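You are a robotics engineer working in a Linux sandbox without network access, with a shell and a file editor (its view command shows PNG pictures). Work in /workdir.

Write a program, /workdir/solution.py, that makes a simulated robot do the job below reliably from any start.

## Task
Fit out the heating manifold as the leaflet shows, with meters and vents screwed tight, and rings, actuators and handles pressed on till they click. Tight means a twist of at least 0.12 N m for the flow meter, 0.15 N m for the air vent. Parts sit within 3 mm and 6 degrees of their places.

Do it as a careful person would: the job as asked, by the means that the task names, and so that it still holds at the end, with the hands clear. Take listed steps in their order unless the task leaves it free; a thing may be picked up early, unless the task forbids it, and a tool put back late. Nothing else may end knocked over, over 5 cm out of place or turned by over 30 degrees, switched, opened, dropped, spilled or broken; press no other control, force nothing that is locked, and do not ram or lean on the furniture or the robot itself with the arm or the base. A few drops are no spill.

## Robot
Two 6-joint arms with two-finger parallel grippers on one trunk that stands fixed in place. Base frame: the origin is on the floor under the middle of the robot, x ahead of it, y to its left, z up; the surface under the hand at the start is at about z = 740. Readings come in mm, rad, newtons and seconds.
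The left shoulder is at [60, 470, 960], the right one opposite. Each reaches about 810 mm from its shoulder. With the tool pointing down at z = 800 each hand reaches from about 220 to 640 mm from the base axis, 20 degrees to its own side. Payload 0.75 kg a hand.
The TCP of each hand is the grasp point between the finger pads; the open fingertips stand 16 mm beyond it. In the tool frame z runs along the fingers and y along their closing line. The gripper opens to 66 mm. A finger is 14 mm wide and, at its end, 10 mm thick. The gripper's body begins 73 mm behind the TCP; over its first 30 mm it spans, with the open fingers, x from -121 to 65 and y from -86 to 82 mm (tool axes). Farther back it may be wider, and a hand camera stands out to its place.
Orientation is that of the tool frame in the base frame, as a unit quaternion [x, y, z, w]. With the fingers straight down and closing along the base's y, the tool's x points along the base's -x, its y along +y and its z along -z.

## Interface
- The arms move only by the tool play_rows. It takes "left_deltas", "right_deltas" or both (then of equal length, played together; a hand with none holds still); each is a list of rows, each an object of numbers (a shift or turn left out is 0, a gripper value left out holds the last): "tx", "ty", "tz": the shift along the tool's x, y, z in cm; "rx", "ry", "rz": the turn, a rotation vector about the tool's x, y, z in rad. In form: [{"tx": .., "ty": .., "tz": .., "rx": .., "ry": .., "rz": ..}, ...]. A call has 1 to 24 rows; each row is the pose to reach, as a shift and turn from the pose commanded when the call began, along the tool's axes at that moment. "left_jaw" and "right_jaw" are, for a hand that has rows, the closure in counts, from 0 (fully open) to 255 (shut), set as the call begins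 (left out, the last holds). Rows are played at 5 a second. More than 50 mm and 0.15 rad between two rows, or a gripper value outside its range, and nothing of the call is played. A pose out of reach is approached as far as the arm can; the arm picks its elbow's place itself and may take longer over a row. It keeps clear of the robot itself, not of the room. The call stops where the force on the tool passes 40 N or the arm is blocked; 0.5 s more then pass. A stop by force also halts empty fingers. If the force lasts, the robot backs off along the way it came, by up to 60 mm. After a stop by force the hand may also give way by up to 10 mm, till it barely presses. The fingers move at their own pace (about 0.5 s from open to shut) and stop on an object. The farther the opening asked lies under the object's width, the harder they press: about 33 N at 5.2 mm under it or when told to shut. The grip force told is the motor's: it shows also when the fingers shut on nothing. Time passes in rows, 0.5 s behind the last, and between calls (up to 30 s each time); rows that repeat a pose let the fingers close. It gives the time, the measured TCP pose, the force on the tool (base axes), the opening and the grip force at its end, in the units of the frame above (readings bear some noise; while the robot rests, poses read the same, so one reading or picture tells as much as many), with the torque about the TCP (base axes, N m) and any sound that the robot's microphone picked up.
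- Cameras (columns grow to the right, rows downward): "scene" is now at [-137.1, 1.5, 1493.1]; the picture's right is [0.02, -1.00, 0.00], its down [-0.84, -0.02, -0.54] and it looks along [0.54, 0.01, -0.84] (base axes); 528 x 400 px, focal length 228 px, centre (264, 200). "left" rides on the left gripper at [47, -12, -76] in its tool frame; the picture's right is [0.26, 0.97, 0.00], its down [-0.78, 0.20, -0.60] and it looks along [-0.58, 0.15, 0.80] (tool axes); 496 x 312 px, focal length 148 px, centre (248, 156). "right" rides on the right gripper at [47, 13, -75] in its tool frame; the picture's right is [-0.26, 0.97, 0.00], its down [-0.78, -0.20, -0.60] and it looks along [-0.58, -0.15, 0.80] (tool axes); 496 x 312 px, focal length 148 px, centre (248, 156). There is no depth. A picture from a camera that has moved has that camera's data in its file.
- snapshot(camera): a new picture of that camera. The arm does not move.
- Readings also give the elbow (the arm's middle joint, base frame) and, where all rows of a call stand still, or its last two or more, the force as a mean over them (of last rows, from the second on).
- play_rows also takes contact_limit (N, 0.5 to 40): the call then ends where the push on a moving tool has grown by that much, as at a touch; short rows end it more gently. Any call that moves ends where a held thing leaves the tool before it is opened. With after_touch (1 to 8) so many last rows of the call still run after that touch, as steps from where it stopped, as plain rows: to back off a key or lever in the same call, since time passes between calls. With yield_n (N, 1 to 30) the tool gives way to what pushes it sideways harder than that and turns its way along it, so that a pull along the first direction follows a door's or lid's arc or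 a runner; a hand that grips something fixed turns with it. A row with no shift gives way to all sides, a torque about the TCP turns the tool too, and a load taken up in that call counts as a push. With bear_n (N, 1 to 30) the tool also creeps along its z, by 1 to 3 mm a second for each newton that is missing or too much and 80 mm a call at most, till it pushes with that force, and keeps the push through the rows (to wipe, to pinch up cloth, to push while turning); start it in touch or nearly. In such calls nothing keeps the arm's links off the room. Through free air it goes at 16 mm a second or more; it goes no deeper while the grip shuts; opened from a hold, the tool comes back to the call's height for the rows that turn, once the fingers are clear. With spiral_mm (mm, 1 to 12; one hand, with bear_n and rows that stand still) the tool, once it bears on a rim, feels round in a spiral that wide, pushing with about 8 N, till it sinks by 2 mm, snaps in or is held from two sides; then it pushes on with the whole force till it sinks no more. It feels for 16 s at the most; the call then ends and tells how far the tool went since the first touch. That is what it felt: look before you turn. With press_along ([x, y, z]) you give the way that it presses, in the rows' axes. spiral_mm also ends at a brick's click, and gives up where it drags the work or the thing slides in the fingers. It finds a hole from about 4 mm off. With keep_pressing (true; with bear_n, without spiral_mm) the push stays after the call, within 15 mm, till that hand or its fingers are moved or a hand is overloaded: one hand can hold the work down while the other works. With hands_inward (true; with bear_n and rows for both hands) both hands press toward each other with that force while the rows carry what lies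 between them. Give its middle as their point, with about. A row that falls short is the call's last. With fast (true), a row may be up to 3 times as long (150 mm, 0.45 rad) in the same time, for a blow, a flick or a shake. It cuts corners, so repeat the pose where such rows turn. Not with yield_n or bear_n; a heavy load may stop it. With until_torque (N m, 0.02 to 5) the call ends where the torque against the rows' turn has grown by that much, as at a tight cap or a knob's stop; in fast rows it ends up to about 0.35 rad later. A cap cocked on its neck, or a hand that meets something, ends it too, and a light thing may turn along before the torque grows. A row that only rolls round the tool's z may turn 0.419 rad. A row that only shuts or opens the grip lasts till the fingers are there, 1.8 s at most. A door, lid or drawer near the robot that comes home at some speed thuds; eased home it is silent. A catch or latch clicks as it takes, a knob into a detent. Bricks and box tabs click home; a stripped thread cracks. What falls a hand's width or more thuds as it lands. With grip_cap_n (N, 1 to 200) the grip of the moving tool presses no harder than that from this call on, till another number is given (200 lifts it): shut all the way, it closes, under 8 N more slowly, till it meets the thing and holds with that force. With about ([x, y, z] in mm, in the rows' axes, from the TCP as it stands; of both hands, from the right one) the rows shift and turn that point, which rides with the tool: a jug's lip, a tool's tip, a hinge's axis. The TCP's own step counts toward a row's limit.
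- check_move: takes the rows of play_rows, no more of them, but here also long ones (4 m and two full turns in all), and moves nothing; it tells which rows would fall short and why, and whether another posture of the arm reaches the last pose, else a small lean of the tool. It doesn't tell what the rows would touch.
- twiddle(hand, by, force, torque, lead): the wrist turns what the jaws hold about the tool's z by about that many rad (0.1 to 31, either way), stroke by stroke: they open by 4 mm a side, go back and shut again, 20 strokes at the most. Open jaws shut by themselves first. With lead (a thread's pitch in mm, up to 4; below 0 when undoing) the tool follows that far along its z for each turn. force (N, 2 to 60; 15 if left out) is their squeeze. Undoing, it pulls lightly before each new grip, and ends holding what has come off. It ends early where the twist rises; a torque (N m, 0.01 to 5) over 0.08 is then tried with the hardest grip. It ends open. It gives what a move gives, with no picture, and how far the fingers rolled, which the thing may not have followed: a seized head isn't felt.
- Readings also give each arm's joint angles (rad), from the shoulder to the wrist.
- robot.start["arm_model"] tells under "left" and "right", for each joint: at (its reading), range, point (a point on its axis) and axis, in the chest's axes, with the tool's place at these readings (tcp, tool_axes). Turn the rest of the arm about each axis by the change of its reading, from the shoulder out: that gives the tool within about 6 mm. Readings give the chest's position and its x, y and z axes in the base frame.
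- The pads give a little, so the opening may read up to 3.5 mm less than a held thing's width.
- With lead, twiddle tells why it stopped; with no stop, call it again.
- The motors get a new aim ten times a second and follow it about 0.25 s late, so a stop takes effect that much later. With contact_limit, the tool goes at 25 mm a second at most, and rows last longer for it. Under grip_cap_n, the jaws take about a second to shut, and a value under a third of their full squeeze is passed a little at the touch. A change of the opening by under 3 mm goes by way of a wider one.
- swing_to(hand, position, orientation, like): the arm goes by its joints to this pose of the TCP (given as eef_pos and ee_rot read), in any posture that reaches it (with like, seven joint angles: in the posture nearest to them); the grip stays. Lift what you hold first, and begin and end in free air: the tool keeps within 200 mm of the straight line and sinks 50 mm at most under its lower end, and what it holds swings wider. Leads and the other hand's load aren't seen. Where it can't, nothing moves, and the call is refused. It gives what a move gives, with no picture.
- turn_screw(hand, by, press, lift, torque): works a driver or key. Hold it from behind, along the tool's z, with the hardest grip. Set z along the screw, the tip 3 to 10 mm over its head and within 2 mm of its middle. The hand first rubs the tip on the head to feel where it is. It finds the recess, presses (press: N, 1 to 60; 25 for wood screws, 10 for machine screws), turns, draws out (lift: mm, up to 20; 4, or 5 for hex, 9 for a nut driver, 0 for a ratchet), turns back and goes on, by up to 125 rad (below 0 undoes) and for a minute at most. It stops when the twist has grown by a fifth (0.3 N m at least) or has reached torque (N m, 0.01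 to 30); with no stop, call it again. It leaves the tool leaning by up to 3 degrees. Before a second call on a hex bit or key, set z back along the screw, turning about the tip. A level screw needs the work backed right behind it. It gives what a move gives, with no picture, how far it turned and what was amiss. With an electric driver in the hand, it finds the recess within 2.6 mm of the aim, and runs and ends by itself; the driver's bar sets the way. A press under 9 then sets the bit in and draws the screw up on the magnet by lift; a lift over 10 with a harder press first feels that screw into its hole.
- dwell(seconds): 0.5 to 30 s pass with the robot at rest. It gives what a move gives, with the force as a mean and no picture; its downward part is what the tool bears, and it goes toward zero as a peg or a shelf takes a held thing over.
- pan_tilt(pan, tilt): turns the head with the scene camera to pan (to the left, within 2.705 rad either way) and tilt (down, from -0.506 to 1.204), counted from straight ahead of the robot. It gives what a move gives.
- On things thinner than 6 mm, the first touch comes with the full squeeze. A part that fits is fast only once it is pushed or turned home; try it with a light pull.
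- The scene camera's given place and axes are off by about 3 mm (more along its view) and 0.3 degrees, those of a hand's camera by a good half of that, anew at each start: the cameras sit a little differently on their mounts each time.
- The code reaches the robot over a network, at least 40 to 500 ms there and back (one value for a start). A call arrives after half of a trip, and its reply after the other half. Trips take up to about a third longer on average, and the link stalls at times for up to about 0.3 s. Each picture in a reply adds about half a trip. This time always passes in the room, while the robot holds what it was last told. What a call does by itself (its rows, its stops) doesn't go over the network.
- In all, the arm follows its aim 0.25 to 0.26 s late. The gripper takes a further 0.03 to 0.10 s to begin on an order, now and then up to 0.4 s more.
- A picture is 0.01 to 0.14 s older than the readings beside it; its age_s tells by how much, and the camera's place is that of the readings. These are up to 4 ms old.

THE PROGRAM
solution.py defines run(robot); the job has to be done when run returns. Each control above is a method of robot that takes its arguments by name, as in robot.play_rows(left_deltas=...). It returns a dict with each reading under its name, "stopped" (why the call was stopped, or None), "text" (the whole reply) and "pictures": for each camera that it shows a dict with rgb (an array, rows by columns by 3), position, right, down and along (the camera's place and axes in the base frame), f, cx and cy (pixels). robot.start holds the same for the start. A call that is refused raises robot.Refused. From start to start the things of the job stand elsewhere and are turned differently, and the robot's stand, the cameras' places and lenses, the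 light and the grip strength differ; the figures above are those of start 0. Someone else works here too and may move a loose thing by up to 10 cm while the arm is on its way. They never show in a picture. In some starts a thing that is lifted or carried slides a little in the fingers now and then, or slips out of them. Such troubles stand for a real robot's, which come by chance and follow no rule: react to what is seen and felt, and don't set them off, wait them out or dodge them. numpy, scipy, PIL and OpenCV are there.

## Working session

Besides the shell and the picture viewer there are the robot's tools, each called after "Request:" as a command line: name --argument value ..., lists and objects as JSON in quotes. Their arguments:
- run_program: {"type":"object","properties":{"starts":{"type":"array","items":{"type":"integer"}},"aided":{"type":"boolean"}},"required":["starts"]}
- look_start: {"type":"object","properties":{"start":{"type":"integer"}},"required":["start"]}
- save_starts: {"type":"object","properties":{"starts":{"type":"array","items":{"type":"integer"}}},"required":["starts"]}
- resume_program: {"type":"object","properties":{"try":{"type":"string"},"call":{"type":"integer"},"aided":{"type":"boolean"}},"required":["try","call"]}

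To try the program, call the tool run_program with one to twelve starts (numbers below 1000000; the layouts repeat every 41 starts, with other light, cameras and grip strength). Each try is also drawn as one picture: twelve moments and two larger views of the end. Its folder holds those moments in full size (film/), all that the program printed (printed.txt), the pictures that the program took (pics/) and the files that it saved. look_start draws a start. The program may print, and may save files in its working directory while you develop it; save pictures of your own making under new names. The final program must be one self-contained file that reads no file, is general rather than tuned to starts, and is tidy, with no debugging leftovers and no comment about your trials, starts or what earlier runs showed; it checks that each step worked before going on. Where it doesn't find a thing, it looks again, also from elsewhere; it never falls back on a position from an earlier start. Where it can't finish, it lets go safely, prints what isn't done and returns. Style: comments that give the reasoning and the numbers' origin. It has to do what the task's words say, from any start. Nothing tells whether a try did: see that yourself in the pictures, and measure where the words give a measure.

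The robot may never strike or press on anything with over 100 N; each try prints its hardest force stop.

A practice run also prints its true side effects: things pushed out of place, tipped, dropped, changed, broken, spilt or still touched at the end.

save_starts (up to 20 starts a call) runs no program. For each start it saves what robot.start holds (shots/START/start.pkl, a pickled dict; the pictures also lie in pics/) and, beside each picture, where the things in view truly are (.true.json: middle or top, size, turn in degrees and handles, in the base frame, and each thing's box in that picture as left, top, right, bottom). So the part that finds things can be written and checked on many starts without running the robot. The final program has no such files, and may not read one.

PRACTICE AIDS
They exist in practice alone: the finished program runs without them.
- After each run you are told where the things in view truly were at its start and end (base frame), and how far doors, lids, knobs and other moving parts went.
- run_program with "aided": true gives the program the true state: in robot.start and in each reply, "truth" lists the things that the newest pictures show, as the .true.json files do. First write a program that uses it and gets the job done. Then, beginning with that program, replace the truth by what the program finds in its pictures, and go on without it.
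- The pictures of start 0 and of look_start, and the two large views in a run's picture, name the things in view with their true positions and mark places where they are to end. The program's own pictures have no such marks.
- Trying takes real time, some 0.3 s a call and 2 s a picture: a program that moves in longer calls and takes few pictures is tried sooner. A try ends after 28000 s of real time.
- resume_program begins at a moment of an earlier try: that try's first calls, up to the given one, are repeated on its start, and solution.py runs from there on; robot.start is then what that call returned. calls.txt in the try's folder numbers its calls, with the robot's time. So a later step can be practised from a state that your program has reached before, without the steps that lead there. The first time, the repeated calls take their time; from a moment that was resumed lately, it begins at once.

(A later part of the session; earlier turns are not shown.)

Request:
run_program --starts '[104,120,107,108,110,118,124,125]' --aided true

```text
start 104: the program ran to its end; ended at 773 s after 358 calls; force stops 0; side effects: hm ring2 is still touched; picture: runs/025_start104/film.png
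truly, at the start (base frame, mm): valve insert middle [295.0, 19.0, 755.0], turned 74.0 degrees; dial thermometer middle [401.0, 283.0, 757.0], turned -43.0 degrees; inlet cap middle [391.0, -52.0, 764.0], turned 86.0 degrees; dial thermometer middle [432.0, 64.0, 771.0], turned -157.0 degrees; inlet cap middle [308.0, -117.0, 750.0], turned -123.0 degrees; flow meter middle [505.0, 57.0, 790.0], turned 84.0 degrees; lock ring middle [324.0, 289.0, 746.0], turned 81.0 degrees; valve actuator middle [567.0, 228.0, 780.0], turned -3.0 degrees; flow meter middle [310.0, 116.0, 776.0], turned -112.0 degrees; lock ring middle [499.0, 285.0, 746.0], turned -58.0 degrees; valve actuator middle [638.0, 271.0, 766.0], turned 155.0 degrees; flow meter middle [486.0, -86.0, 776.0], turned 131.0 degrees; lock ring middle [627.0, 187.0, 746.0], turned -57.0 degrees; valve actuator middle [374.0, 77.0, 780.0], turned -95.0 degrees; air vent middle [555.0, 284.0, 773.0], turned 117.0 degrees; red wing handle middle [309.0, 200.0, 750.0], turned 95.0 degrees
truly, at the end (base frame, mm): valve insert middle [295.0, 19.0, 755.0], turned 74.0 degrees; valve insert middle [567.0, 132.0, 769.0], turned -54.0 degrees; valve insert middle [512.0, 175.0, 769.0], turned 112.0 degrees; dial thermometer middle [401.0, 283.0, 757.0], turned -43.0 degrees; inlet cap middle [391.0, -52.0, 764.0], turned 86.0 degrees; dial thermometer middle [432.0, 64.0, 771.0], turned -157.0 degrees; inlet cap middle [308.0, -117.0, 750.0], turned -123.0 degrees; flow meter middle [499.0, -296.0, 876.0], turned 12.0 degrees; valve actuator middle [567.0, 228.0, 780.0], turned -3.0 degrees; flow meter middle [498.0, -346.0, 876.0], turned -163.0 degrees; lock ring middle [499.0, 285.0, 746.0], turned -58.0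 degrees; valve actuator middle [638.0, 271.0, 766.0], turned 155.0 degrees; lock ring middle [324.0, 499.0, 1049.0], turned 132.0 degrees; valve actuator middle [374.0, 77.0, 780.0], turned -95.0 degrees; air vent middle [555.0, 284.0, 773.0], turned 117.0 degrees; red wing handle middle [309.0, 200.0, 750.0], turned 95.0 degrees
truly, parts that move: brown site box right inner wall turns from 90 (shut) to 0 (open) degrees: 0 at the start, 0 to 0 on the way, 0 at the end; brown site box right wall top turns from 90 (shut) to 0 (open) degrees: 0 at the start, 0 to 0 on the way, 0 at the end; brown site box right outer wall turns from 90 (shut) to 0 (open) degrees: 0 at the start, 0 to 0 on the way, 0 at the end; brown site box right back ear turns from 90 (shut) to 0 (open) degrees: 0 at the start, 0 to 0 on the way, 0 at the end; brown site box front wall turns from 90 (shut) to 0 (open) degrees: 0 at the start, 0 to 0 on the way, 0 at the end; brown site box right lid wing turns from 90 (shut) to 0 (open) degrees: 0 at the start, 0 to 0 on the way, 0 at the end; brown site box back wall turns from 90 (shut) to 0 (open) degrees: -0 at the start, -0 to -0 on the way, -0 at the end; brown site box right front ear turns from 90 (shut) to 0 (open) degrees: -0 at the start, -0 to -0 on the way, -0 at the end

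start 120: the program ran to its end; ended at 1445 s after 919 calls; force stops 0; side effects: hm insert2 is still touched; picture: runs/025_start120/film.png
truly, at the start (base frame, mm): valve insert middle [352.0, 217.0, 755.0], turned 89.0 degrees; valve insert middle [608.0, 309.0, 755.0], turned -98.0 degrees; valve insert middle [565.0, 19.0, 769.0], turned -143.0 degrees; dial thermometer middle [626.0, -93.0, 757.0], turned 35.0 degrees; inlet cap middle [664.0, 243.0, 750.0], turned 142.0 degrees; dial thermometer middle [484.0, -19.0, 771.0], turned -79.0 degrees; inlet cap middle [628.0, -7.0, 764.0], turned 168.0 degrees; flow meter middle [425.0, -40.0, 790.0], turned -69.0 degrees; lock ring middle [452.0, 73.0, 760.0], turned -91.0 degrees; valve actuator middle [604.0, 227.0, 780.0], turned -90.0 degrees; flow meter middle [489.0, 329.0, 776.0], turned 144.0 degrees; lock ring middle [398.0, 119.0, 760.0], turned -165.0 degrees; valve actuator middle [604.0, 155.0, 780.0], turned -90.0 degrees; flow meter middle [376.0, -46.0, 790.0], turned 95.0 degrees; lock ring middle [344.0, 269.0, 746.0], turned -15.0 degrees; valve actuator middle [690.0, 138.0, 766.0], turned 87.0 degrees
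truly, at the end (base frame, mm): valve insert middle [453.0, -343.0, 836.0], turned 180.0 degrees; valve insert middle [454.0, -392.0, 836.0], turned -108.0 degrees; valve insert middle [322.0, -500.0, 1041.0], turned 179.0 degrees; dial thermometer middle [626.0, -93.0, 757.0], turned 35.0 degrees; inlet cap middle [664.0, 243.0, 750.0], turned 142.0 degrees; dial thermometer middle [484.0, -19.0, 771.0], turned -79.0 degrees; inlet cap middle [628.0, -7.0, 764.0], turned 168.0 degrees; valve actuator middle [604.0, 227.0, 780.0], turned -90.0 degrees; valve actuator middle [604.0, 155.0, 780.0], turned -90.0 degrees; valve actuator middle [690.0, 138.0, 766.0], turned 87.0 degrees; air vent middle [433.0, 289.0, 773.0], turned -133.0 degrees; red wing handle middle [476.0, -104.0, 750.0], turned 157.0 degrees; air vent middle [507.0, 181.0, 787.0], turned 117.0 degrees; blue wing handle middle [401.0, -105.0, 750.0], turned -90.0 degrees; clip pack middle [462.0, 440.0, 749.0], turned -86.0 degrees; brown site box right front ear middle [373.0, 612.0, 741.0], turned to -0.0 degrees (shut 90.0, open 0.0)
truly, parts that move: brown site box right inner wall turns from 90 (shut) to 0 (open) degrees: 0 at the start, 0 to 0 on the way, 0 at the end; brown site box right wall top turns from 90 (shut) to 0 (open) degrees: 0 at the start, 0 to 0 on the way, 0 at the end; brown site box right outer wall turns from 90 (shut) to 0 (open) degrees: 0 at the start, 0 to 0 on the way, 0 at the end; brown site box front wall turns from 90 (shut) to 0 (open) degrees: 0 at the start, 0 to 0 on the way, 0 at the end; brown site box right back ear turns from 90 (shut) to 0 (open) degrees: 0 at the start, 0 to 0 on the way, 0 at the end; brown site box back wall turns from 90 (shut)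 to 0 (open) degrees: -0 at the start, -0 to -0 on the way, -0 at the end; brown site box right front ear turns from 90 (shut) to 0 (open) degrees: -0 at the start, -0 to -0 on the way, -0 at the end; brown site box right lid wing turns from 90 (shut) to 0 (open) degrees: 0 at the start, 0 to 0 on the way, 0 at the end

start 107: the program ran to its end; ended at 2887 s after 1336 calls; force stops 0; side effects: none; picture: runs/025_start107/film.png
truly, at the start (base frame, mm): valve insert middle [512.0, 110.0, 769.0], turned 27.0 degrees; valve insert middle [354.0, -17.0, 755.0], turned 151.0 degrees; valve insert middle [519.0, 44.0, 769.0], turned -138.0 degrees; dial thermometer middle [599.0, 308.0, 757.0], turned -137.0 degrees; inlet cap middle [464.0, 40.0, 764.0], turned -90.0 degrees; dial thermometer middle [412.0, -63.0, 771.0], turned 101.0 degrees; inlet cap middle [681.0, 131.0, 750.0], turned -64.0 degrees; flow meter middle [440.0, 157.0, 790.0], turned 128.0 degrees; lock ring middle [505.0, 309.0, 746.0], turned -120.0 degrees; valve actuator middle [587.0, 246.0, 780.0], turned -99.0 degrees; flow meter middle [373.0, 298.0, 776.0], turned 54.0 degrees; lock ring middle [681.0, 192.0, 746.0], turned 154.0 degrees; valve actuator middle [584.0, 178.0, 780.0], turned -67.0 degrees; flow meter middle [341.0, -77.0, 776.0], turned -20.0 degrees; lock ring middle [359.0, 34.0, 754.0], turned 78.0 degrees; valve actuator middle [429.0, 315.0, 766.0], turned 7.0 degrees
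truly, at the end (base frame, mm): valve insert middle [512.0, 110.0, 769.0], turned 27.0 degrees; valve insert middle [354.0, -17.0, 755.0], turned 151.0 degrees; valve insert middle [519.0, 44.0, 769.0], turned -138.0 degrees; dial thermometer middle [599.0, 308.0, 757.0], turned -137.0 degrees; inlet cap middle [464.0, 40.0, 764.0], turned -90.0 degrees; dial thermometer middle [412.0, -63.0, 771.0], turned 101.0 degrees; inlet cap middle [681.0, 131.0, 750.0], turned -64.0 degrees; flow meter middle [549.0, -344.0, 876.0], turned 13.0 degrees; valve actuator middle [587.0, 246.0, 780.0], turned -99.0 degrees; flow meter middle [550.0, -294.0, 876.0], turned -43.0 degrees; lock ring middle [681.0, 192.0, 746.0], turned 154.0 degrees; valve actuator middle [584.0, 178.0, 780.0], turned -67.0 degrees; flow meter middle [549.0, -394.0, 876.0], turned -20.0 degrees; lock ring middle [549.0, -394.0, 868.0], turned 127.0 degrees; valve actuator middle [429.0, 315.0, 766.0], turned 7.0 degrees; air vent middle [410.0, 70.0, 787.0], turned 104.0 degrees
truly, parts that move: brown site box right inner wall turns from 90 (shut) to 0 (open) degrees: 0 at the start, 0 to 0 on the way, 0 at the end; brown site box right wall top turns from 90 (shut) to 0 (open) degrees: 0 at the start, 0 to 0 on the way, 0 at the end; brown site box right front ear turns from 90 (shut) to 0 (open) degrees: -0 at the start, -0 to -0 on the way, -0 at the end; brown site box right outer wall turns from 90 (shut) to 0 (open) degrees: 0 at the start, 0 to 0 on the way, 0 at the end; brown site box right back ear turns from 90 (shut) to 0 (open) degrees: 0 at the start, 0 to 0 on the way, 0 at the end; brown site box back wall turns from 90 (shut) to 0 (open) degrees: -0 at the start, -0 to -0 on the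 way, -0 at the end; brown site box front wall turns from 90 (shut) to 0 (open) degrees: 0 at the start, 0 to 0 on the way, 0 at the end; brown site box right lid wing turns from 90 (shut) to 0 (open) degrees: 0 at the start, 0 to 0 on the way, 0 at the end

start 108: the program ran to its end; ended at 707 s after 351 calls; force stops 0; side effects: hm ring2 is still touched; picture: runs/025_start108/film.png
truly, at the start (base frame, mm): valve insert middle [524.0, 268.0, 769.0], turned -24.0 degrees; valve insert middle [381.0, 35.0, 769.0], turned 26.0 degrees; dial thermometer middle [481.0, 114.0, 766.0], turned -21.0 degrees; inlet cap middle [471.0, 357.0, 750.0], turned -148.0 degrees; dial thermometer middle [387.0, -39.0, 757.0], turned -22.0 degrees; inlet cap middle [574.0, 36.0, 764.0], turned 112.0 degrees; flow meter middle [627.0, 303.0, 776.0], turned -54.0 degrees; lock ring middle [410.0, 348.0, 746.0], turned 5.0 degrees; valve actuator middle [540.0, 174.0, 780.0], turned -175.0 degrees; flow meter middle [325.0, 238.0, 790.0], turned 158.0 degrees; lock ring middle [377.0, 269.0, 760.0], turned 4.0 degrees; valve actuator middle [352.0, 374.0, 766.0], turned 33.0 degrees; flow meter middle [378.0, 107.0, 790.0], turned 38.0 degrees; valve actuator middle [299.0, 296.0, 766.0], turned -67.0 degrees; air vent middle [555.0, 368.0, 773.0], turned 30.0 degrees; red wing handle middle [496.0, -58.0, 750.0], turned -18.0 degrees
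truly, at the end (base frame, mm): valve insert middle [629.0, 199.0, 755.0], turned -59.0 degrees; valve insert middle [524.0, 268.0, 769.0], turned -24.0 degrees; valve insert middle [381.0, 35.0, 769.0], turned 26.0 degrees; dial thermometer middle [481.0, 114.0, 766.0], turned -21.0 degrees; inlet cap middle [471.0, 357.0, 750.0], turned -148.0 degrees; dial thermometer middle [387.0, -39.0, 757.0], turned -22.0 degrees; inlet cap middle [574.0, 36.0, 764.0], turned 112.0 degrees; flow meter middle [500.0, -243.0, 876.0], turned -86.0 degrees; lock ring middle [410.0, 348.0, 746.0], turned 5.0 degrees; valve actuator middle [540.0, 174.0, 780.0], turned -175.0 degrees; flow meter middle [500.0, -293.0, 876.0], turned 157.0 degrees; lock ring middle [377.0, 269.0, 760.0], turned 4.0 degrees; valve actuator middle [352.0, 374.0, 766.0], turned 33.0 degrees; flow meter middle [500.0, -343.0, 876.0], turned 37.0 degrees; lock ring middle [333.0, 500.0, 1048.0], turned -82.0 degrees; valve actuator middle [299.0, 296.0, 766.0], turned -67.0 degrees
truly, parts that move: brown site box right inner wall turns from 90 (shut) to 0 (open) degrees: 0 at the start, 0 to 0 on the way, 0 at the end; brown site box right wall top turns from 90 (shut) to 0 (open) degrees: 0 at the start, 0 to 0 on the way, 0 at the end; brown site box right outer wall turns from 90 (shut) to 0 (open) degrees: 0 at the start, 0 to 0 on the way, 0 at the end; brown site box right back ear turns from 90 (shut) to 0 (open) degrees: 0 at the start, 0 to 0 on the way, 0 at the end; brown site box front wall turns from 90 (shut) to 0 (open) degrees: 0 at the start, 0 to 0 on the way, 0 at the end

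start 110: the program ran to its end; ended at 471 s after 253 calls; force stops 0; side effects: none; picture: runs/025_start110/film.png
truly, at the start (base frame, mm): valve insert middle [466.0, 264.0, 769.0], turned 95.0 degrees; valve insert middle [659.0, 292.0, 755.0], turned 151.0 degrees; valve insert middle [378.0, 314.0, 755.0], turned -173.0 degrees; dial thermometer middle [597.0, 254.0, 771.0], turned 30.0 degrees; inlet cap middle [351.0, -119.0, 750.0], turned 142.0 degrees; dial thermometer middle [491.0, 176.0, 771.0], turned -30.0 degrees; inlet cap middle [409.0, 173.0, 764.0], turned 74.0 degrees; flow meter middle [541.0, 307.0, 776.0], turned 60.0 degrees; lock ring middle [360.0, 101.0, 754.0], turned -159.0 degrees; valve actuator middle [592.0, 160.0, 780.0], turned 138.0 degrees; flow meter middle [665.0, 151.0, 776.0], turned 15.0 degrees; lock ring middle [410.0, -99.0, 746.0], turned -165.0 degrees; valve actuator middle [672.0, 216.0, 766.0], turned 88.0 degrees; flow meter middle [343.0, 197.0, 776.0], turned 129.0 degrees; lock ring middle [540.0, -113.0, 746.0], turned -106.0 degrees; valve actuator middle [566.0, 23.0, 780.0], turned -64.0 degrees
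truly, at the end (base frame, mm): valve insert middle [466.0, 264.0, 769.0], turned 95.0 degrees; valve insert middle [659.0, 292.0, 755.0], turned 151.0 degrees; valve insert middle [378.0, 314.0, 755.0], turned -173.0 degrees; dial thermometer middle [597.0, 254.0, 771.0], turned 30.0 degrees; inlet cap middle [351.0, -119.0, 750.0], turned 142.0 degrees; dial thermometer middle [491.0, 176.0, 771.0], turned -30.0 degrees; inlet cap middle [409.0, 173.0, 764.0], turned 74.0 degrees; flow meter middle [561.0, -337.0, 882.0], turned -17.0 degrees; lock ring middle [360.0, 101.0, 754.0], turned -159.0 degrees; valve actuator middle [592.0, 160.0, 780.0], turned 138.0 degrees; flow meter middle [665.0, 151.0, 776.0], turned 15.0 degrees; lock ring middle [410.0, -99.0, 746.0], turned -165.0 degrees; valve actuator middle [672.0, 216.0, 766.0], turned 88.0 degrees; flow meter middle [549.0, -393.0, 876.0], turned 129.0 degrees; lock ring middle [540.0, -113.0, 746.0], turned -106.0 degrees; valve actuator middle [566.0, 23.0, 780.0], turned -64.0 degrees
truly, parts that move: brown site box front wall turns from 90 (shut) to 0 (open) degrees: 0 at the start, 0 to 0 on the way, 0 at the end; brown site box right front ear turns from 90 (shut) to 0 (open) degrees: -0 at the start, -0 to -0 on the way, -0 at the end; brown site box left front ear turns from 90 (shut) to 0 (open) degrees: -0 at the start, -0 to -0 on the way, -0 at the end; brown site box right inner wall turns from 90 (shut) to 0 (open) degrees: 0 at the start, 0 to 0 on the way, 0 at the end; brown site box right wall top turns from 90 (shut) to 0 (open) degrees: 0 at the start, 0 to 0 on the way, 0 at the end; brown site box right outer wall turns from 90 (shut) to 0 (open) degrees: 0 at the start, 0 to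 0 on the way, 0 at the end; brown site box right back ear turns from 90 (shut) to 0 (open) degrees: 0 at the start, 0 to 0 on the way, 0 at the end; brown site box back wall turns from 90 (shut) to 0 (open) degrees: -0 at the start, -0 to -0 on the way, -0 at the end

start 118: the program ran to its end; ended at 3585 s after 1880 calls; force stops 0; side effects: none; picture: runs/025_start118/film.png
truly, at the start (base frame, mm): valve insert middle [464.0, 13.0, 769.0], turned 76.0 degrees; valve insert middle [371.0, 211.0, 769.0], turned 175.0 degrees; valve insert middle [306.0, 243.0, 755.0], turned -1.0 degrees; dial thermometer middle [396.0, 132.0, 771.0], turned -157.0 degrees; inlet cap middle [382.0, 22.0, 764.0], turned 136.0 degrees; dial thermometer middle [486.0, 173.0, 771.0], turned -178.0 degrees; inlet cap middle [467.0, 232.0, 765.0], turned -4.0 degrees; flow meter middle [305.0, 306.0, 776.0], turned 26.0 degrees; lock ring middle [466.0, 94.0, 760.0], turned -106.0 degrees; valve actuator middle [568.0, 219.0, 780.0], turned -78.0 degrees; flow meter middle [611.0, 267.0, 776.0], turned 177.0 degrees; lock ring middle [527.0, 281.0, 746.0], turned 135.0 degrees; valve actuator middle [648.0, 157.0, 766.0], turned 76.0 degrees; flow meter middle [561.0, -7.0, 790.0], turned -99.0 degrees; lock ring middle [357.0, -70.0, 760.0], turned 64.0 degrees; valve actuator middle [457.0, -61.0, 780.0], turned 96.0 degrees
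truly, at the end (base frame, mm): dial thermometer middle [502.0, -245.0, 858.0], turned 51.0 degrees; inlet cap middle [382.0, 22.0, 764.0], turned 136.0 degrees; dial thermometer middle [406.0, -243.0, 838.0], turned -159.0 degrees; inlet cap middle [467.0, 232.0, 765.0], turned -4.0 degrees; flow meter middle [501.0, -295.0, 876.0], turned 117.0 degrees; valve actuator middle [404.0, -342.0, 852.0], turned -90.0 degrees; flow meter middle [500.0, -345.0, 876.0], turned -179.0 degrees; valve actuator middle [405.0, -292.0, 852.0], turned 45.0 degrees; flow meter middle [499.0, -395.0, 876.0], turned -74.0 degrees; lock ring middle [499.0, -395.0, 868.0], turned 62.0 degrees; valve actuator middle [403.0, -392.0, 852.0], turned 94.0 degrees; air vent middle [498.0, -445.0, 874.0], turned -157.0 degrees; red wing handle middle [417.0, 288.0, 754.0], turned -117.0 degrees; air vent middle [402.0, -442.0, 854.0], turned -9.0 degrees; blue wing handle middle [556.0, -105.0, 750.0], turned 77.0 degrees; clip pack middle [412.0, 440.0, 749.0], turned -86.0 degrees
truly, parts that move: brown site box right inner wall turns from 90 (shut) to 0 (open) degrees: 0 at the start, 0 to 0 on the way, 0 at the end; brown site box right wall top turns from 90 (shut) to 0 (open) degrees: 0 at the start, 0 to 0 on the way, 0 at the end; brown site box right outer wall turns from 90 (shut) to 0 (open) degrees: 0 at the start, 0 to 0 on the way, 0 at the end; brown site box right back ear turns from 90 (shut) to 0 (open) degrees: 0 at the start, 0 to 0 on the way, 0 at the end; brown site box front wall turns from 90 (shut) to 0 (open) degrees: 0 at the start, 0 to 0 on the way, 0 at the end; brown site box back wall turns from 90 (shut) to 0 (open) degrees: -0 at the start, -0 to -0 on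 the way, -0 at the end; brown site box right lid wing turns from 90 (shut) to 0 (open) degrees: 0 at the start, 0 to 0 on the way, 0 at the end; brown site box right front ear turns from 90 (shut) to 0 (open) degrees: -0 at the start, -0 to -0 on the way, -0 at the end

start 124: the program ran to its end; ended at 2436 s after 1432 calls; force stops 1, the hardest at 45 N; side effects: none; picture: runs/025_start124/film.png
truly, at the start (base frame, mm): valve insert middle [495.0, 397.0, 751.0], turned -160.0 degrees; valve insert middle [290.0, 72.0, 755.0], turned 28.0 degrees; valve insert middle [475.0, 125.0, 769.0], turned 180.0 degrees; dial thermometer middle [550.0, 53.0, 771.0], turned 118.0 degrees; inlet cap middle [466.0, 257.0, 764.0], turned 164.0 degrees; dial thermometer middle [545.0, 267.0, 771.0], turned 96.0 degrees; inlet cap middle [412.0, -46.0, 750.0], turned -142.0 degrees; flow meter middle [294.0, 154.0, 776.0], turned -77.0 degrees; lock ring middle [352.0, 101.0, 760.0], turned 140.0 degrees; valve actuator middle [614.0, 203.0, 766.0], turned -93.0 degrees; flow meter middle [538.0, 365.0, 776.0], turned 21.0 degrees; lock ring middle [424.0, 379.0, 746.0], turned 2.0 degrees; valve actuator middle [638.0, 308.0, 766.0], turned 69.0 degrees; flow meter middle [414.0, 255.0, 791.0], turned 69.0 degrees; lock ring middle [448.0, 42.0, 760.0], turned -170.0 degrees; valve actuator middle [349.0, 219.0, 780.0], turned 70.0 degrees
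truly, at the end (base frame, mm): dial thermometer middle [503.0, -199.0, 858.0], turned 16.0 degrees; inlet cap middle [412.0, -107.0, 800.0], turned 177.0 degrees; dial thermometer middle [407.0, -194.0, 838.0], turned -50.0 degrees; inlet cap middle [508.0, -112.0, 820.0], turned 177.0 degrees; flow meter middle [496.0, -349.0, 876.0], turned -86.0 degrees; lock ring middle [496.0, -349.0, 868.0], turned 138.0 degrees; valve actuator middle [405.0, -244.0, 852.0], turned -75.0 degrees; flow meter middle [499.0, -299.0, 876.0], turned -26.0 degrees; lock ring middle [501.0, -249.0, 868.0], turned -102.0 degrees; valve actuator middle [403.0, -294.0, 852.0], turned 106.0 degrees; flow meter middle [501.0, -249.0, 876.0], turned 97.0 degrees; lock ring middle [499.0, -299.0, 868.0], turned -112.0 degrees; valve actuator middle [400.0, -344.0, 852.0], turned 67.0 degrees; air vent middle [494.0, -399.0, 874.0], turned 139.0 degrees; red wing handle middle [506.0, -146.0, 861.0], turned -94.0 degrees; air vent middle [398.0, -394.0, 854.0], turned -86.0 degrees
truly, parts that move: brown site box right inner wall turns from 90 (shut) to 0 (open) degrees: 0 at the start, 0 to 0 on the way, 0 at the end; brown site box right wall top turns from 90 (shut) to 0 (open) degrees: 0 at the start, 0 to 0 on the way, 0 at the end; brown site box right outer wall turns from 90 (shut) to 0 (open) degrees: 0 at the start, 0 to 0 on the way, 0 at the end; brown site box right back ear turns from 90 (shut) to 0 (open) degrees: 0 at the start, 0 to 0 on the way, 0 at the end; brown site box front wall turns from 90 (shut) to 0 (open) degrees: 0 at the start, 0 to 0 on the way, 0 at the end; brown site box right lid wing turns from 90 (shut) to 0 (open) degrees: 0 at the start, 0 to 0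 on the way, 0 at the end; brown site box right front ear turns from 90 (shut) to 0 (open) degrees: -0 at the start, -0 to -0 on the way, -0 at the end; brown site box lid turns from 90 (shut) to 0 (open) degrees: -0 at the start, -0 to -0 on the way, -0 at the end

start 125: the program ran to its end; ended at 795 s after 391 calls; force stops 0; side effects: hm ring2 is still touched; picture: runs/025_start125/film.png
truly, at the start (base frame, mm): valve insert middle [296.0, 245.0, 755.0], turned -9.0 degrees; valve insert middle [631.0, 229.0, 755.0], turned 142.0 degrees; valve insert middle [391.0, 264.0, 769.0], turned 38.0 degrees; dial thermometer middle [625.0, 299.0, 757.0], turned 82.0 degrees; inlet cap middle [435.0, 342.0, 750.0], turned -97.0 degrees; dial thermometer middle [518.0, -48.0, 757.0], turned -87.0 degrees; inlet cap middle [323.0, 12.0, 764.0], turned 7.0 degrees; flow meter middle [462.0, 240.0, 790.0], turned -32.0 degrees; lock ring middle [325.0, 299.0, 760.0], turned -70.0 degrees; valve actuator middle [511.0, 362.0, 766.0], turned 171.0 degrees; flow meter middle [561.0, 304.0, 790.0], turned -152.0 degrees; lock ring middle [344.0, 184.0, 760.0], turned 85.0 degrees; valve actuator middle [439.0, -54.0, 766.0], turned 2.0 degrees; flow meter middle [573.0, -64.0, 776.0], turned -54.0 degrees; lock ring middle [572.0, 217.0, 760.0], turned -7.0 degrees; valve actuator middle [471.0, 122.0, 780.0], turned 25.0 degrees
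truly, at the end (base frame, mm): valve insert middle [296.0, 245.0, 755.0], turned -9.0 degrees; valve insert middle [631.0, 229.0, 755.0], turned 142.0 degrees; valve insert middle [391.0, 264.0, 769.0], turned 38.0 degrees; dial thermometer middle [625.0, 299.0, 757.0], turned 82.0 degrees; inlet cap middle [435.0, 342.0, 750.0], turned -97.0 degrees; dial thermometer middle [518.0, -48.0, 757.0], turned -87.0 degrees; inlet cap middle [323.0, 12.0, 764.0], turned 7.0 degrees; flow meter middle [501.0, -243.0, 876.0], turned -81.0 degrees; lock ring middle [325.0, 299.0, 760.0], turned -70.0 degrees; valve actuator middle [511.0, 362.0, 766.0], turned 171.0 degrees; flow meter middle [501.0, -293.0, 876.0], turned 159.0 degrees; valve actuator middle [439.0, -54.0, 766.0], turned 2.0 degrees; flow meter middle [500.0, -343.0, 876.0], turned -92.0 degrees; lock ring middle [337.0, 496.0, 1047.0], turned 12.0 degrees; valve actuator middle [471.0, 122.0, 780.0], turned 25.0 degrees; air vent middle [591.0, 360.0, 773.0], turned 96.0 degrees
truly, parts that move: brown site box right inner wall turns from 90 (shut) to 0 (open) degrees: 0 at the start, 0 to 0 on the way, 0 at the end; brown site box right wall top turns from 90 (shut) to 0 (open) degrees: 0 at the start, 0 to 0 on the way, 0 at the end; brown site box right front ear turns from 90 (shut) to 0 (open) degrees: -0 at the start, -0 to -0 on the way, -0 at the end; brown site box right back ear turns from 90 (shut) to 0 (open) degrees: 0 at the start, 0 to 0 on the way, 0 at the end; brown site box front wall turns from 90 (shut) to 0 (open) degrees: 0 at the start, 0 to 0 on the way, 0 at the end
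```

```bash
cd /workdir; ps aux | grep -E "python|chain" | grep -v grep; tail -5 ml/f1.log; ls -la ml/*.pkl; tail -5 ml/d1.log; wc -l src/*.py; ls runs | tail -12
```

```text
26000 4372 fn 0.008 fp 0.016 |R 0.82 1.2% 1.9 0.8 |S 0.61 1.3% 2.2 1.5 |H 0.47 1.0% 1.9 0.9 |M 0.96 1.6%  VAL |R 0.87 1.4% 2.0 0.8 |S 0.64 1.5% 2.3 1.7 |H 0.51 1.2% 2.2 1.1 |M 0.90 2.2%
27000 4552 fn 0.009 fp 0.015 |R 0.80 1.1% 1.8 0.8 |S 0.59 1.3% 2.2 1.4 |H 0.47 1.0% 1.9 0.8 |M 0.94 1.6%  VAL |R 0.88 1.3% 2.0 0.8 |S 0.61 1.5% 2.5 1.6 |H 0.50 1.1% 2.2 1.0 |M 0.95 2.1%
28000 4717 fn 0.009 fp 0.014 |R 0.81 1.1% 1.8 0.8 |S 0.58 1.2% 2.1 1.4 |H 0.45 1.0% 1.8 0.8 |M 0.94 1.6%  VAL |R 0.88 1.2% 1.8 0.8 |S 0.56 1.4% 2.4 1.7 |H 0.48 1.3% 2.3 1.0 |M 0.92 2.2%
29000 4859 fn 0.008 fp 0.011 |R 0.78 1.1% 1.8 0.7 |S 0.56 1.2% 2.1 1.4 |H 0.44 1.0% 1.8 0.8 |M 0.90 1.6%  VAL |R 0.86 1.3% 1.8 0.8 |S 0.57 1.4% 2.3 1.6 |H 0.48 1.1% 2.1 0.9 |M 0.87 2.1%
30000 5026 fn 0.008 fp 0.015 |R 0.79 1.1% 1.8 0.7 |S 0.55 1.2% 2.0 1.3 |H 0.43 0.9% 1.7 0.8 |M 0.92 1.5%  VAL |R 0.86 1.2% 1.7 0.8 |S 0.55 1.3% 2.2 1.7 |H 0.48 1.2% 2.0 0.9 |M 0.89 2.1%
-rw-r--r-- 1 agent agent 1785464 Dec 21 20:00 ml/D.pkl
-rw-r--r-- 1 agent agent 1785464 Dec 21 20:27 ml/F.pkl
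-rw-r--r-- 1 agent agent 1785464 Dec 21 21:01 ml/f1.pkl
-rw-r--r-- 1 agent agent 2786652 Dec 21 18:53 ml/masks.pkl
-rw-r--r-- 1 agent agent 1304075 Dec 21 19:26 ml/w1.pkl
  109 src/a_base.py
  297 src/b_arm.py
  107 src/c_calib.py
  120 src/d_kit.py
  147 src/e_net.py
  294 src/f_scene.py
  229 src/g_plan.py
  355 src/h_work.py
  179 src/i_job.py
 1837 total
021_start0
022_start0
023_start0
024_start104
025_start104
025_start107
025_start108
025_start110
025_start118
025_start120
025_start124
025_start125tail: cannot open 'ml/d1.log' for reading: No such file or directory
```

```bash
cd /workdir; cat src/i_job.py
```

```text
from h_work import *  # DEV

# ---------------------------------------------------------------- the job

class Job(Hands):
    ATTEMPTS = 14      # troubles that one seat may meet before the job is given up

    # -------- finding everything

    def survey_poses(self, arm, seed, count=16):
        """Varied postures high over the arm's side of the table: the calibration needs every joint moved widely."""
        random, heights, found = np.random.default_rng(seed), Heights(self.scene.solids()), []
        while len(found) < count:
            position = random.uniform([280, -520 if arm.sign > 0 else -80, 940], [520, 120 if arm.sign > 0 else 440, 1000])
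            outward = np.arctan2(*(position - arm.shoulder)[1::-1])
            lean = random.uniform(0, 0.6) * heading(random.uniform(0, 2 * np.pi))
            t = pointing_down(position, outward + random.uniform(-2.6, 2.6), lean)
            ahead = position + t[:3, 2] * (position[2] - TABLE_Z) / -t[2, 2]
            if arm.reaches(t) and abs(arm.joints(t)[3]) < 1.6 and ahead[0] > 300 and heights.free_to_travel(t[None], arm)[0]:
                found.append(arm.joints(t))
        return arm.true(np.array(sorted(found, key=lambda q: q[5])))

    def survey(self):
        """Calibrates the arms and finds the kit; if that fails, takes more pictures from elsewhere."""
        views = []
        for seed in range(3):
            for arm in self.arms:
                for t in self.survey_poses(arm, seed):
                    try:
                        self.travel(arm, t)
                        views.append(arm.look())
                    except (Trouble, self.robot.Refused) as trouble:
                        note("survey:", trouble)
            pairs, miss = calibrate(self.arms, views)
            note("calibration: %d pairs agree, to %.2f mm" % (pairs, miss))
            if pairs < 600 or miss > 1.2:
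                continue
            self.scene.things = []
            for view in views:
                self.scene.observe(view)
            if self.scene.locate():
                self.scene.table_edge = cloth_edge(views)
                return
        raise Trouble("the manifold and the board were not found")

    def look_over(self, point, yaw=0.0):
        """Looks straight down on a point of the table, or as nearly so as the nearer arm can."""
        arm = min(self.arms, key=lambda arm: norm(arm.shoulder - point))
        outward = unit((point - arm.shoulder) * [1, 1, 0])
        heights = Heights(self.scene.solids())
        # The camera looks 36 degrees past the fingers, so they hang on the robot's side of the point.
        poses = np.array([pointing_down([*(point - back * outward)[:2], TABLE_Z + 135], np.arctan2(*outward[1::-1]) + yaw, lean * outward)
                          for back in range(0, 200, 20) for lean in (0.0, 0.3)])
        poses = poses[arm.reaches(poses) & (heights.gap(apply(poses, BODY), 4) > -60)]
        if len(poses):
            arm.aim_jaws(FULL_OPENING)
            self.travel(arm, poses[0], descend=False)
            self.scene.observe(arm.look())

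    def search(self, kind, thorough):
        """Looks all over the work area till a part of this kind turns up."""
        board, manifold = self.scene.board.pose, self.scene.manifold.pose
        points = np.vstack([apply(board, [[x, y, 0] for y in (-200, -60, 80, 220, 340) for x in (-130, 10, 150)]),
                            apply(manifold, [[x, y, 0] for x in (-90, 30, 150) for y in (-140, 0, 130)])])
        known = self.scene.parts(kind)
        for point in sorted(points, key=lambda point: norm(point - self.last_seen.get(kind, board[:3, 3]))):
            self.look_over(point, np.pi / 2 * thorough)
            if any(thing.belief > 0.8 and thing not in known for thing in self.scene.parts(kind)):
                return

    # -------- deciding

    def best_plan(self, things, seat):
        plans = [self.planner.plan(thing, seat) for thing in things]
        # Something seen only once may be a mistake.
        return min(filter(None, plans), key=lambda plan: plan.cost + 2 * max(0, 2 - plan.thing.belief), default=None)

    def clearing_plan(self, things, seat, cost):
        """A plan that moves another part out of the way, if that pays."""
        scene, best = self.scene, None
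        for thing in things:
            for blocker in [t for t in scene.parts() if t is not thing and norm(t.middle - thing.middle) < 100]:
                scene.forget(blocker)
                freed = self.planner.plan(thing, seat)
                scene.things.append(blocker)
                if freed and freed.cost + Planner.DETOUR + 1 < cost:
                    own_seat = next((s for s in scene.seats if s.kind is blocker.kind and not s.filled), None)
                    plan = own_seat and self.planner.plan(blocker, own_seat, aside=thing.middle)
                    if plan:
                        best, cost = plan, freed.cost + Planner.DETOUR + 1
        return best

    def advance(self, seat, attempt):
        """Takes the next step toward a finished seat."""
        if seat.filled:
            return self.tighten(seat)
        things = self.scene.parts(seat.kind)
        plan = self.best_plan(things, seat)
        if plan is None or plan.cost > 9:
            plan = self.clearing_plan(things, seat, plan.cost if plan else np.inf) or plan
        if plan is None:
            for thing in things:
                self.look_over(thing.middle, attempt % 3 - 1.0)
            if not things or attempt > 1:
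                self.search(seat.kind, attempt % 2)
            raise Trouble("no %s could be got at" % seat.kind.name)
        note("%s: %s arm takes the %s at %s" % (seat.name, plan.arm.side, plan.thing.kind.name, plan.thing.middle.round()))
        self.last_seen[plan.thing.kind] = plan.thing.middle
        self.pick(plan)
        if plan.rest is not None:
            return self.set_down(plan.arm, plan.rest)
        for again in (True, False):
            try:
                return self.fit(plan.arm, seat)
            except Trouble as trouble:
                if not (again and plan.arm.load):
                    raise
                note(trouble)

    def recover(self):
        """Brings the hands back to free air, empty, and looks at what is under them."""
        for arm in self.arms:
            if arm in self.parked:
                continue
            if arm.load and arm.opening < 3:
                arm.load = None
            if arm.load:
                self.rise(arm)
                self.put_away(arm)
            else:
                if arm.jaw == 255:
                    arm.grip(arm.opening + 8)
                self.rise(arm)
                arm.aim_jaws(FULL_OPENING)
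                arm.stay(3)
                self.scene.observe(arm.look())

    def put_away(self, arm):
        """Sets the load down at the best place that its grip allows."""
        load, heights = arm.load, Heights(self.scene.solids())

        def cost(place):
            tools = frames_of(load.kind, place[1]) @ inverse(load.pose)
            return place[0] + rate([arm], heights, tools, load.width, 60 * EZ).min()

        self.set_down(arm, min(self.planner.resting_places(heights, load.kind, load.kind.rests), key=cost)[1])

    def complete(self, seat):
        troubles, steps = 0, 0
        while not seat.done:
            try:
                if troubles > self.ATTEMPTS or steps > 3 * self.ATTEMPTS:
                    return
                steps += 1
                if self.shaken:
                    self.recover()
                    self.shaken = False
                self.advance(seat, troubles)
            except (Trouble, self.robot.Refused) as trouble:
                note(trouble)
                troubles, self.shaken = troubles + 1, True

    def work(self):
        self.last_seen, self.shaken = {}, False
        self.survey()
        for seat in self.scene.seats:
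            self.complete(seat)
            if not seat.done:
                break
        for arm in self.arms:
            self.park(arm)


def run(robot):
    job = Job(robot)
    job.work()
    for seat in job.scene.seats:
        if not seat.done:
            print("not done:", seat.name)
```

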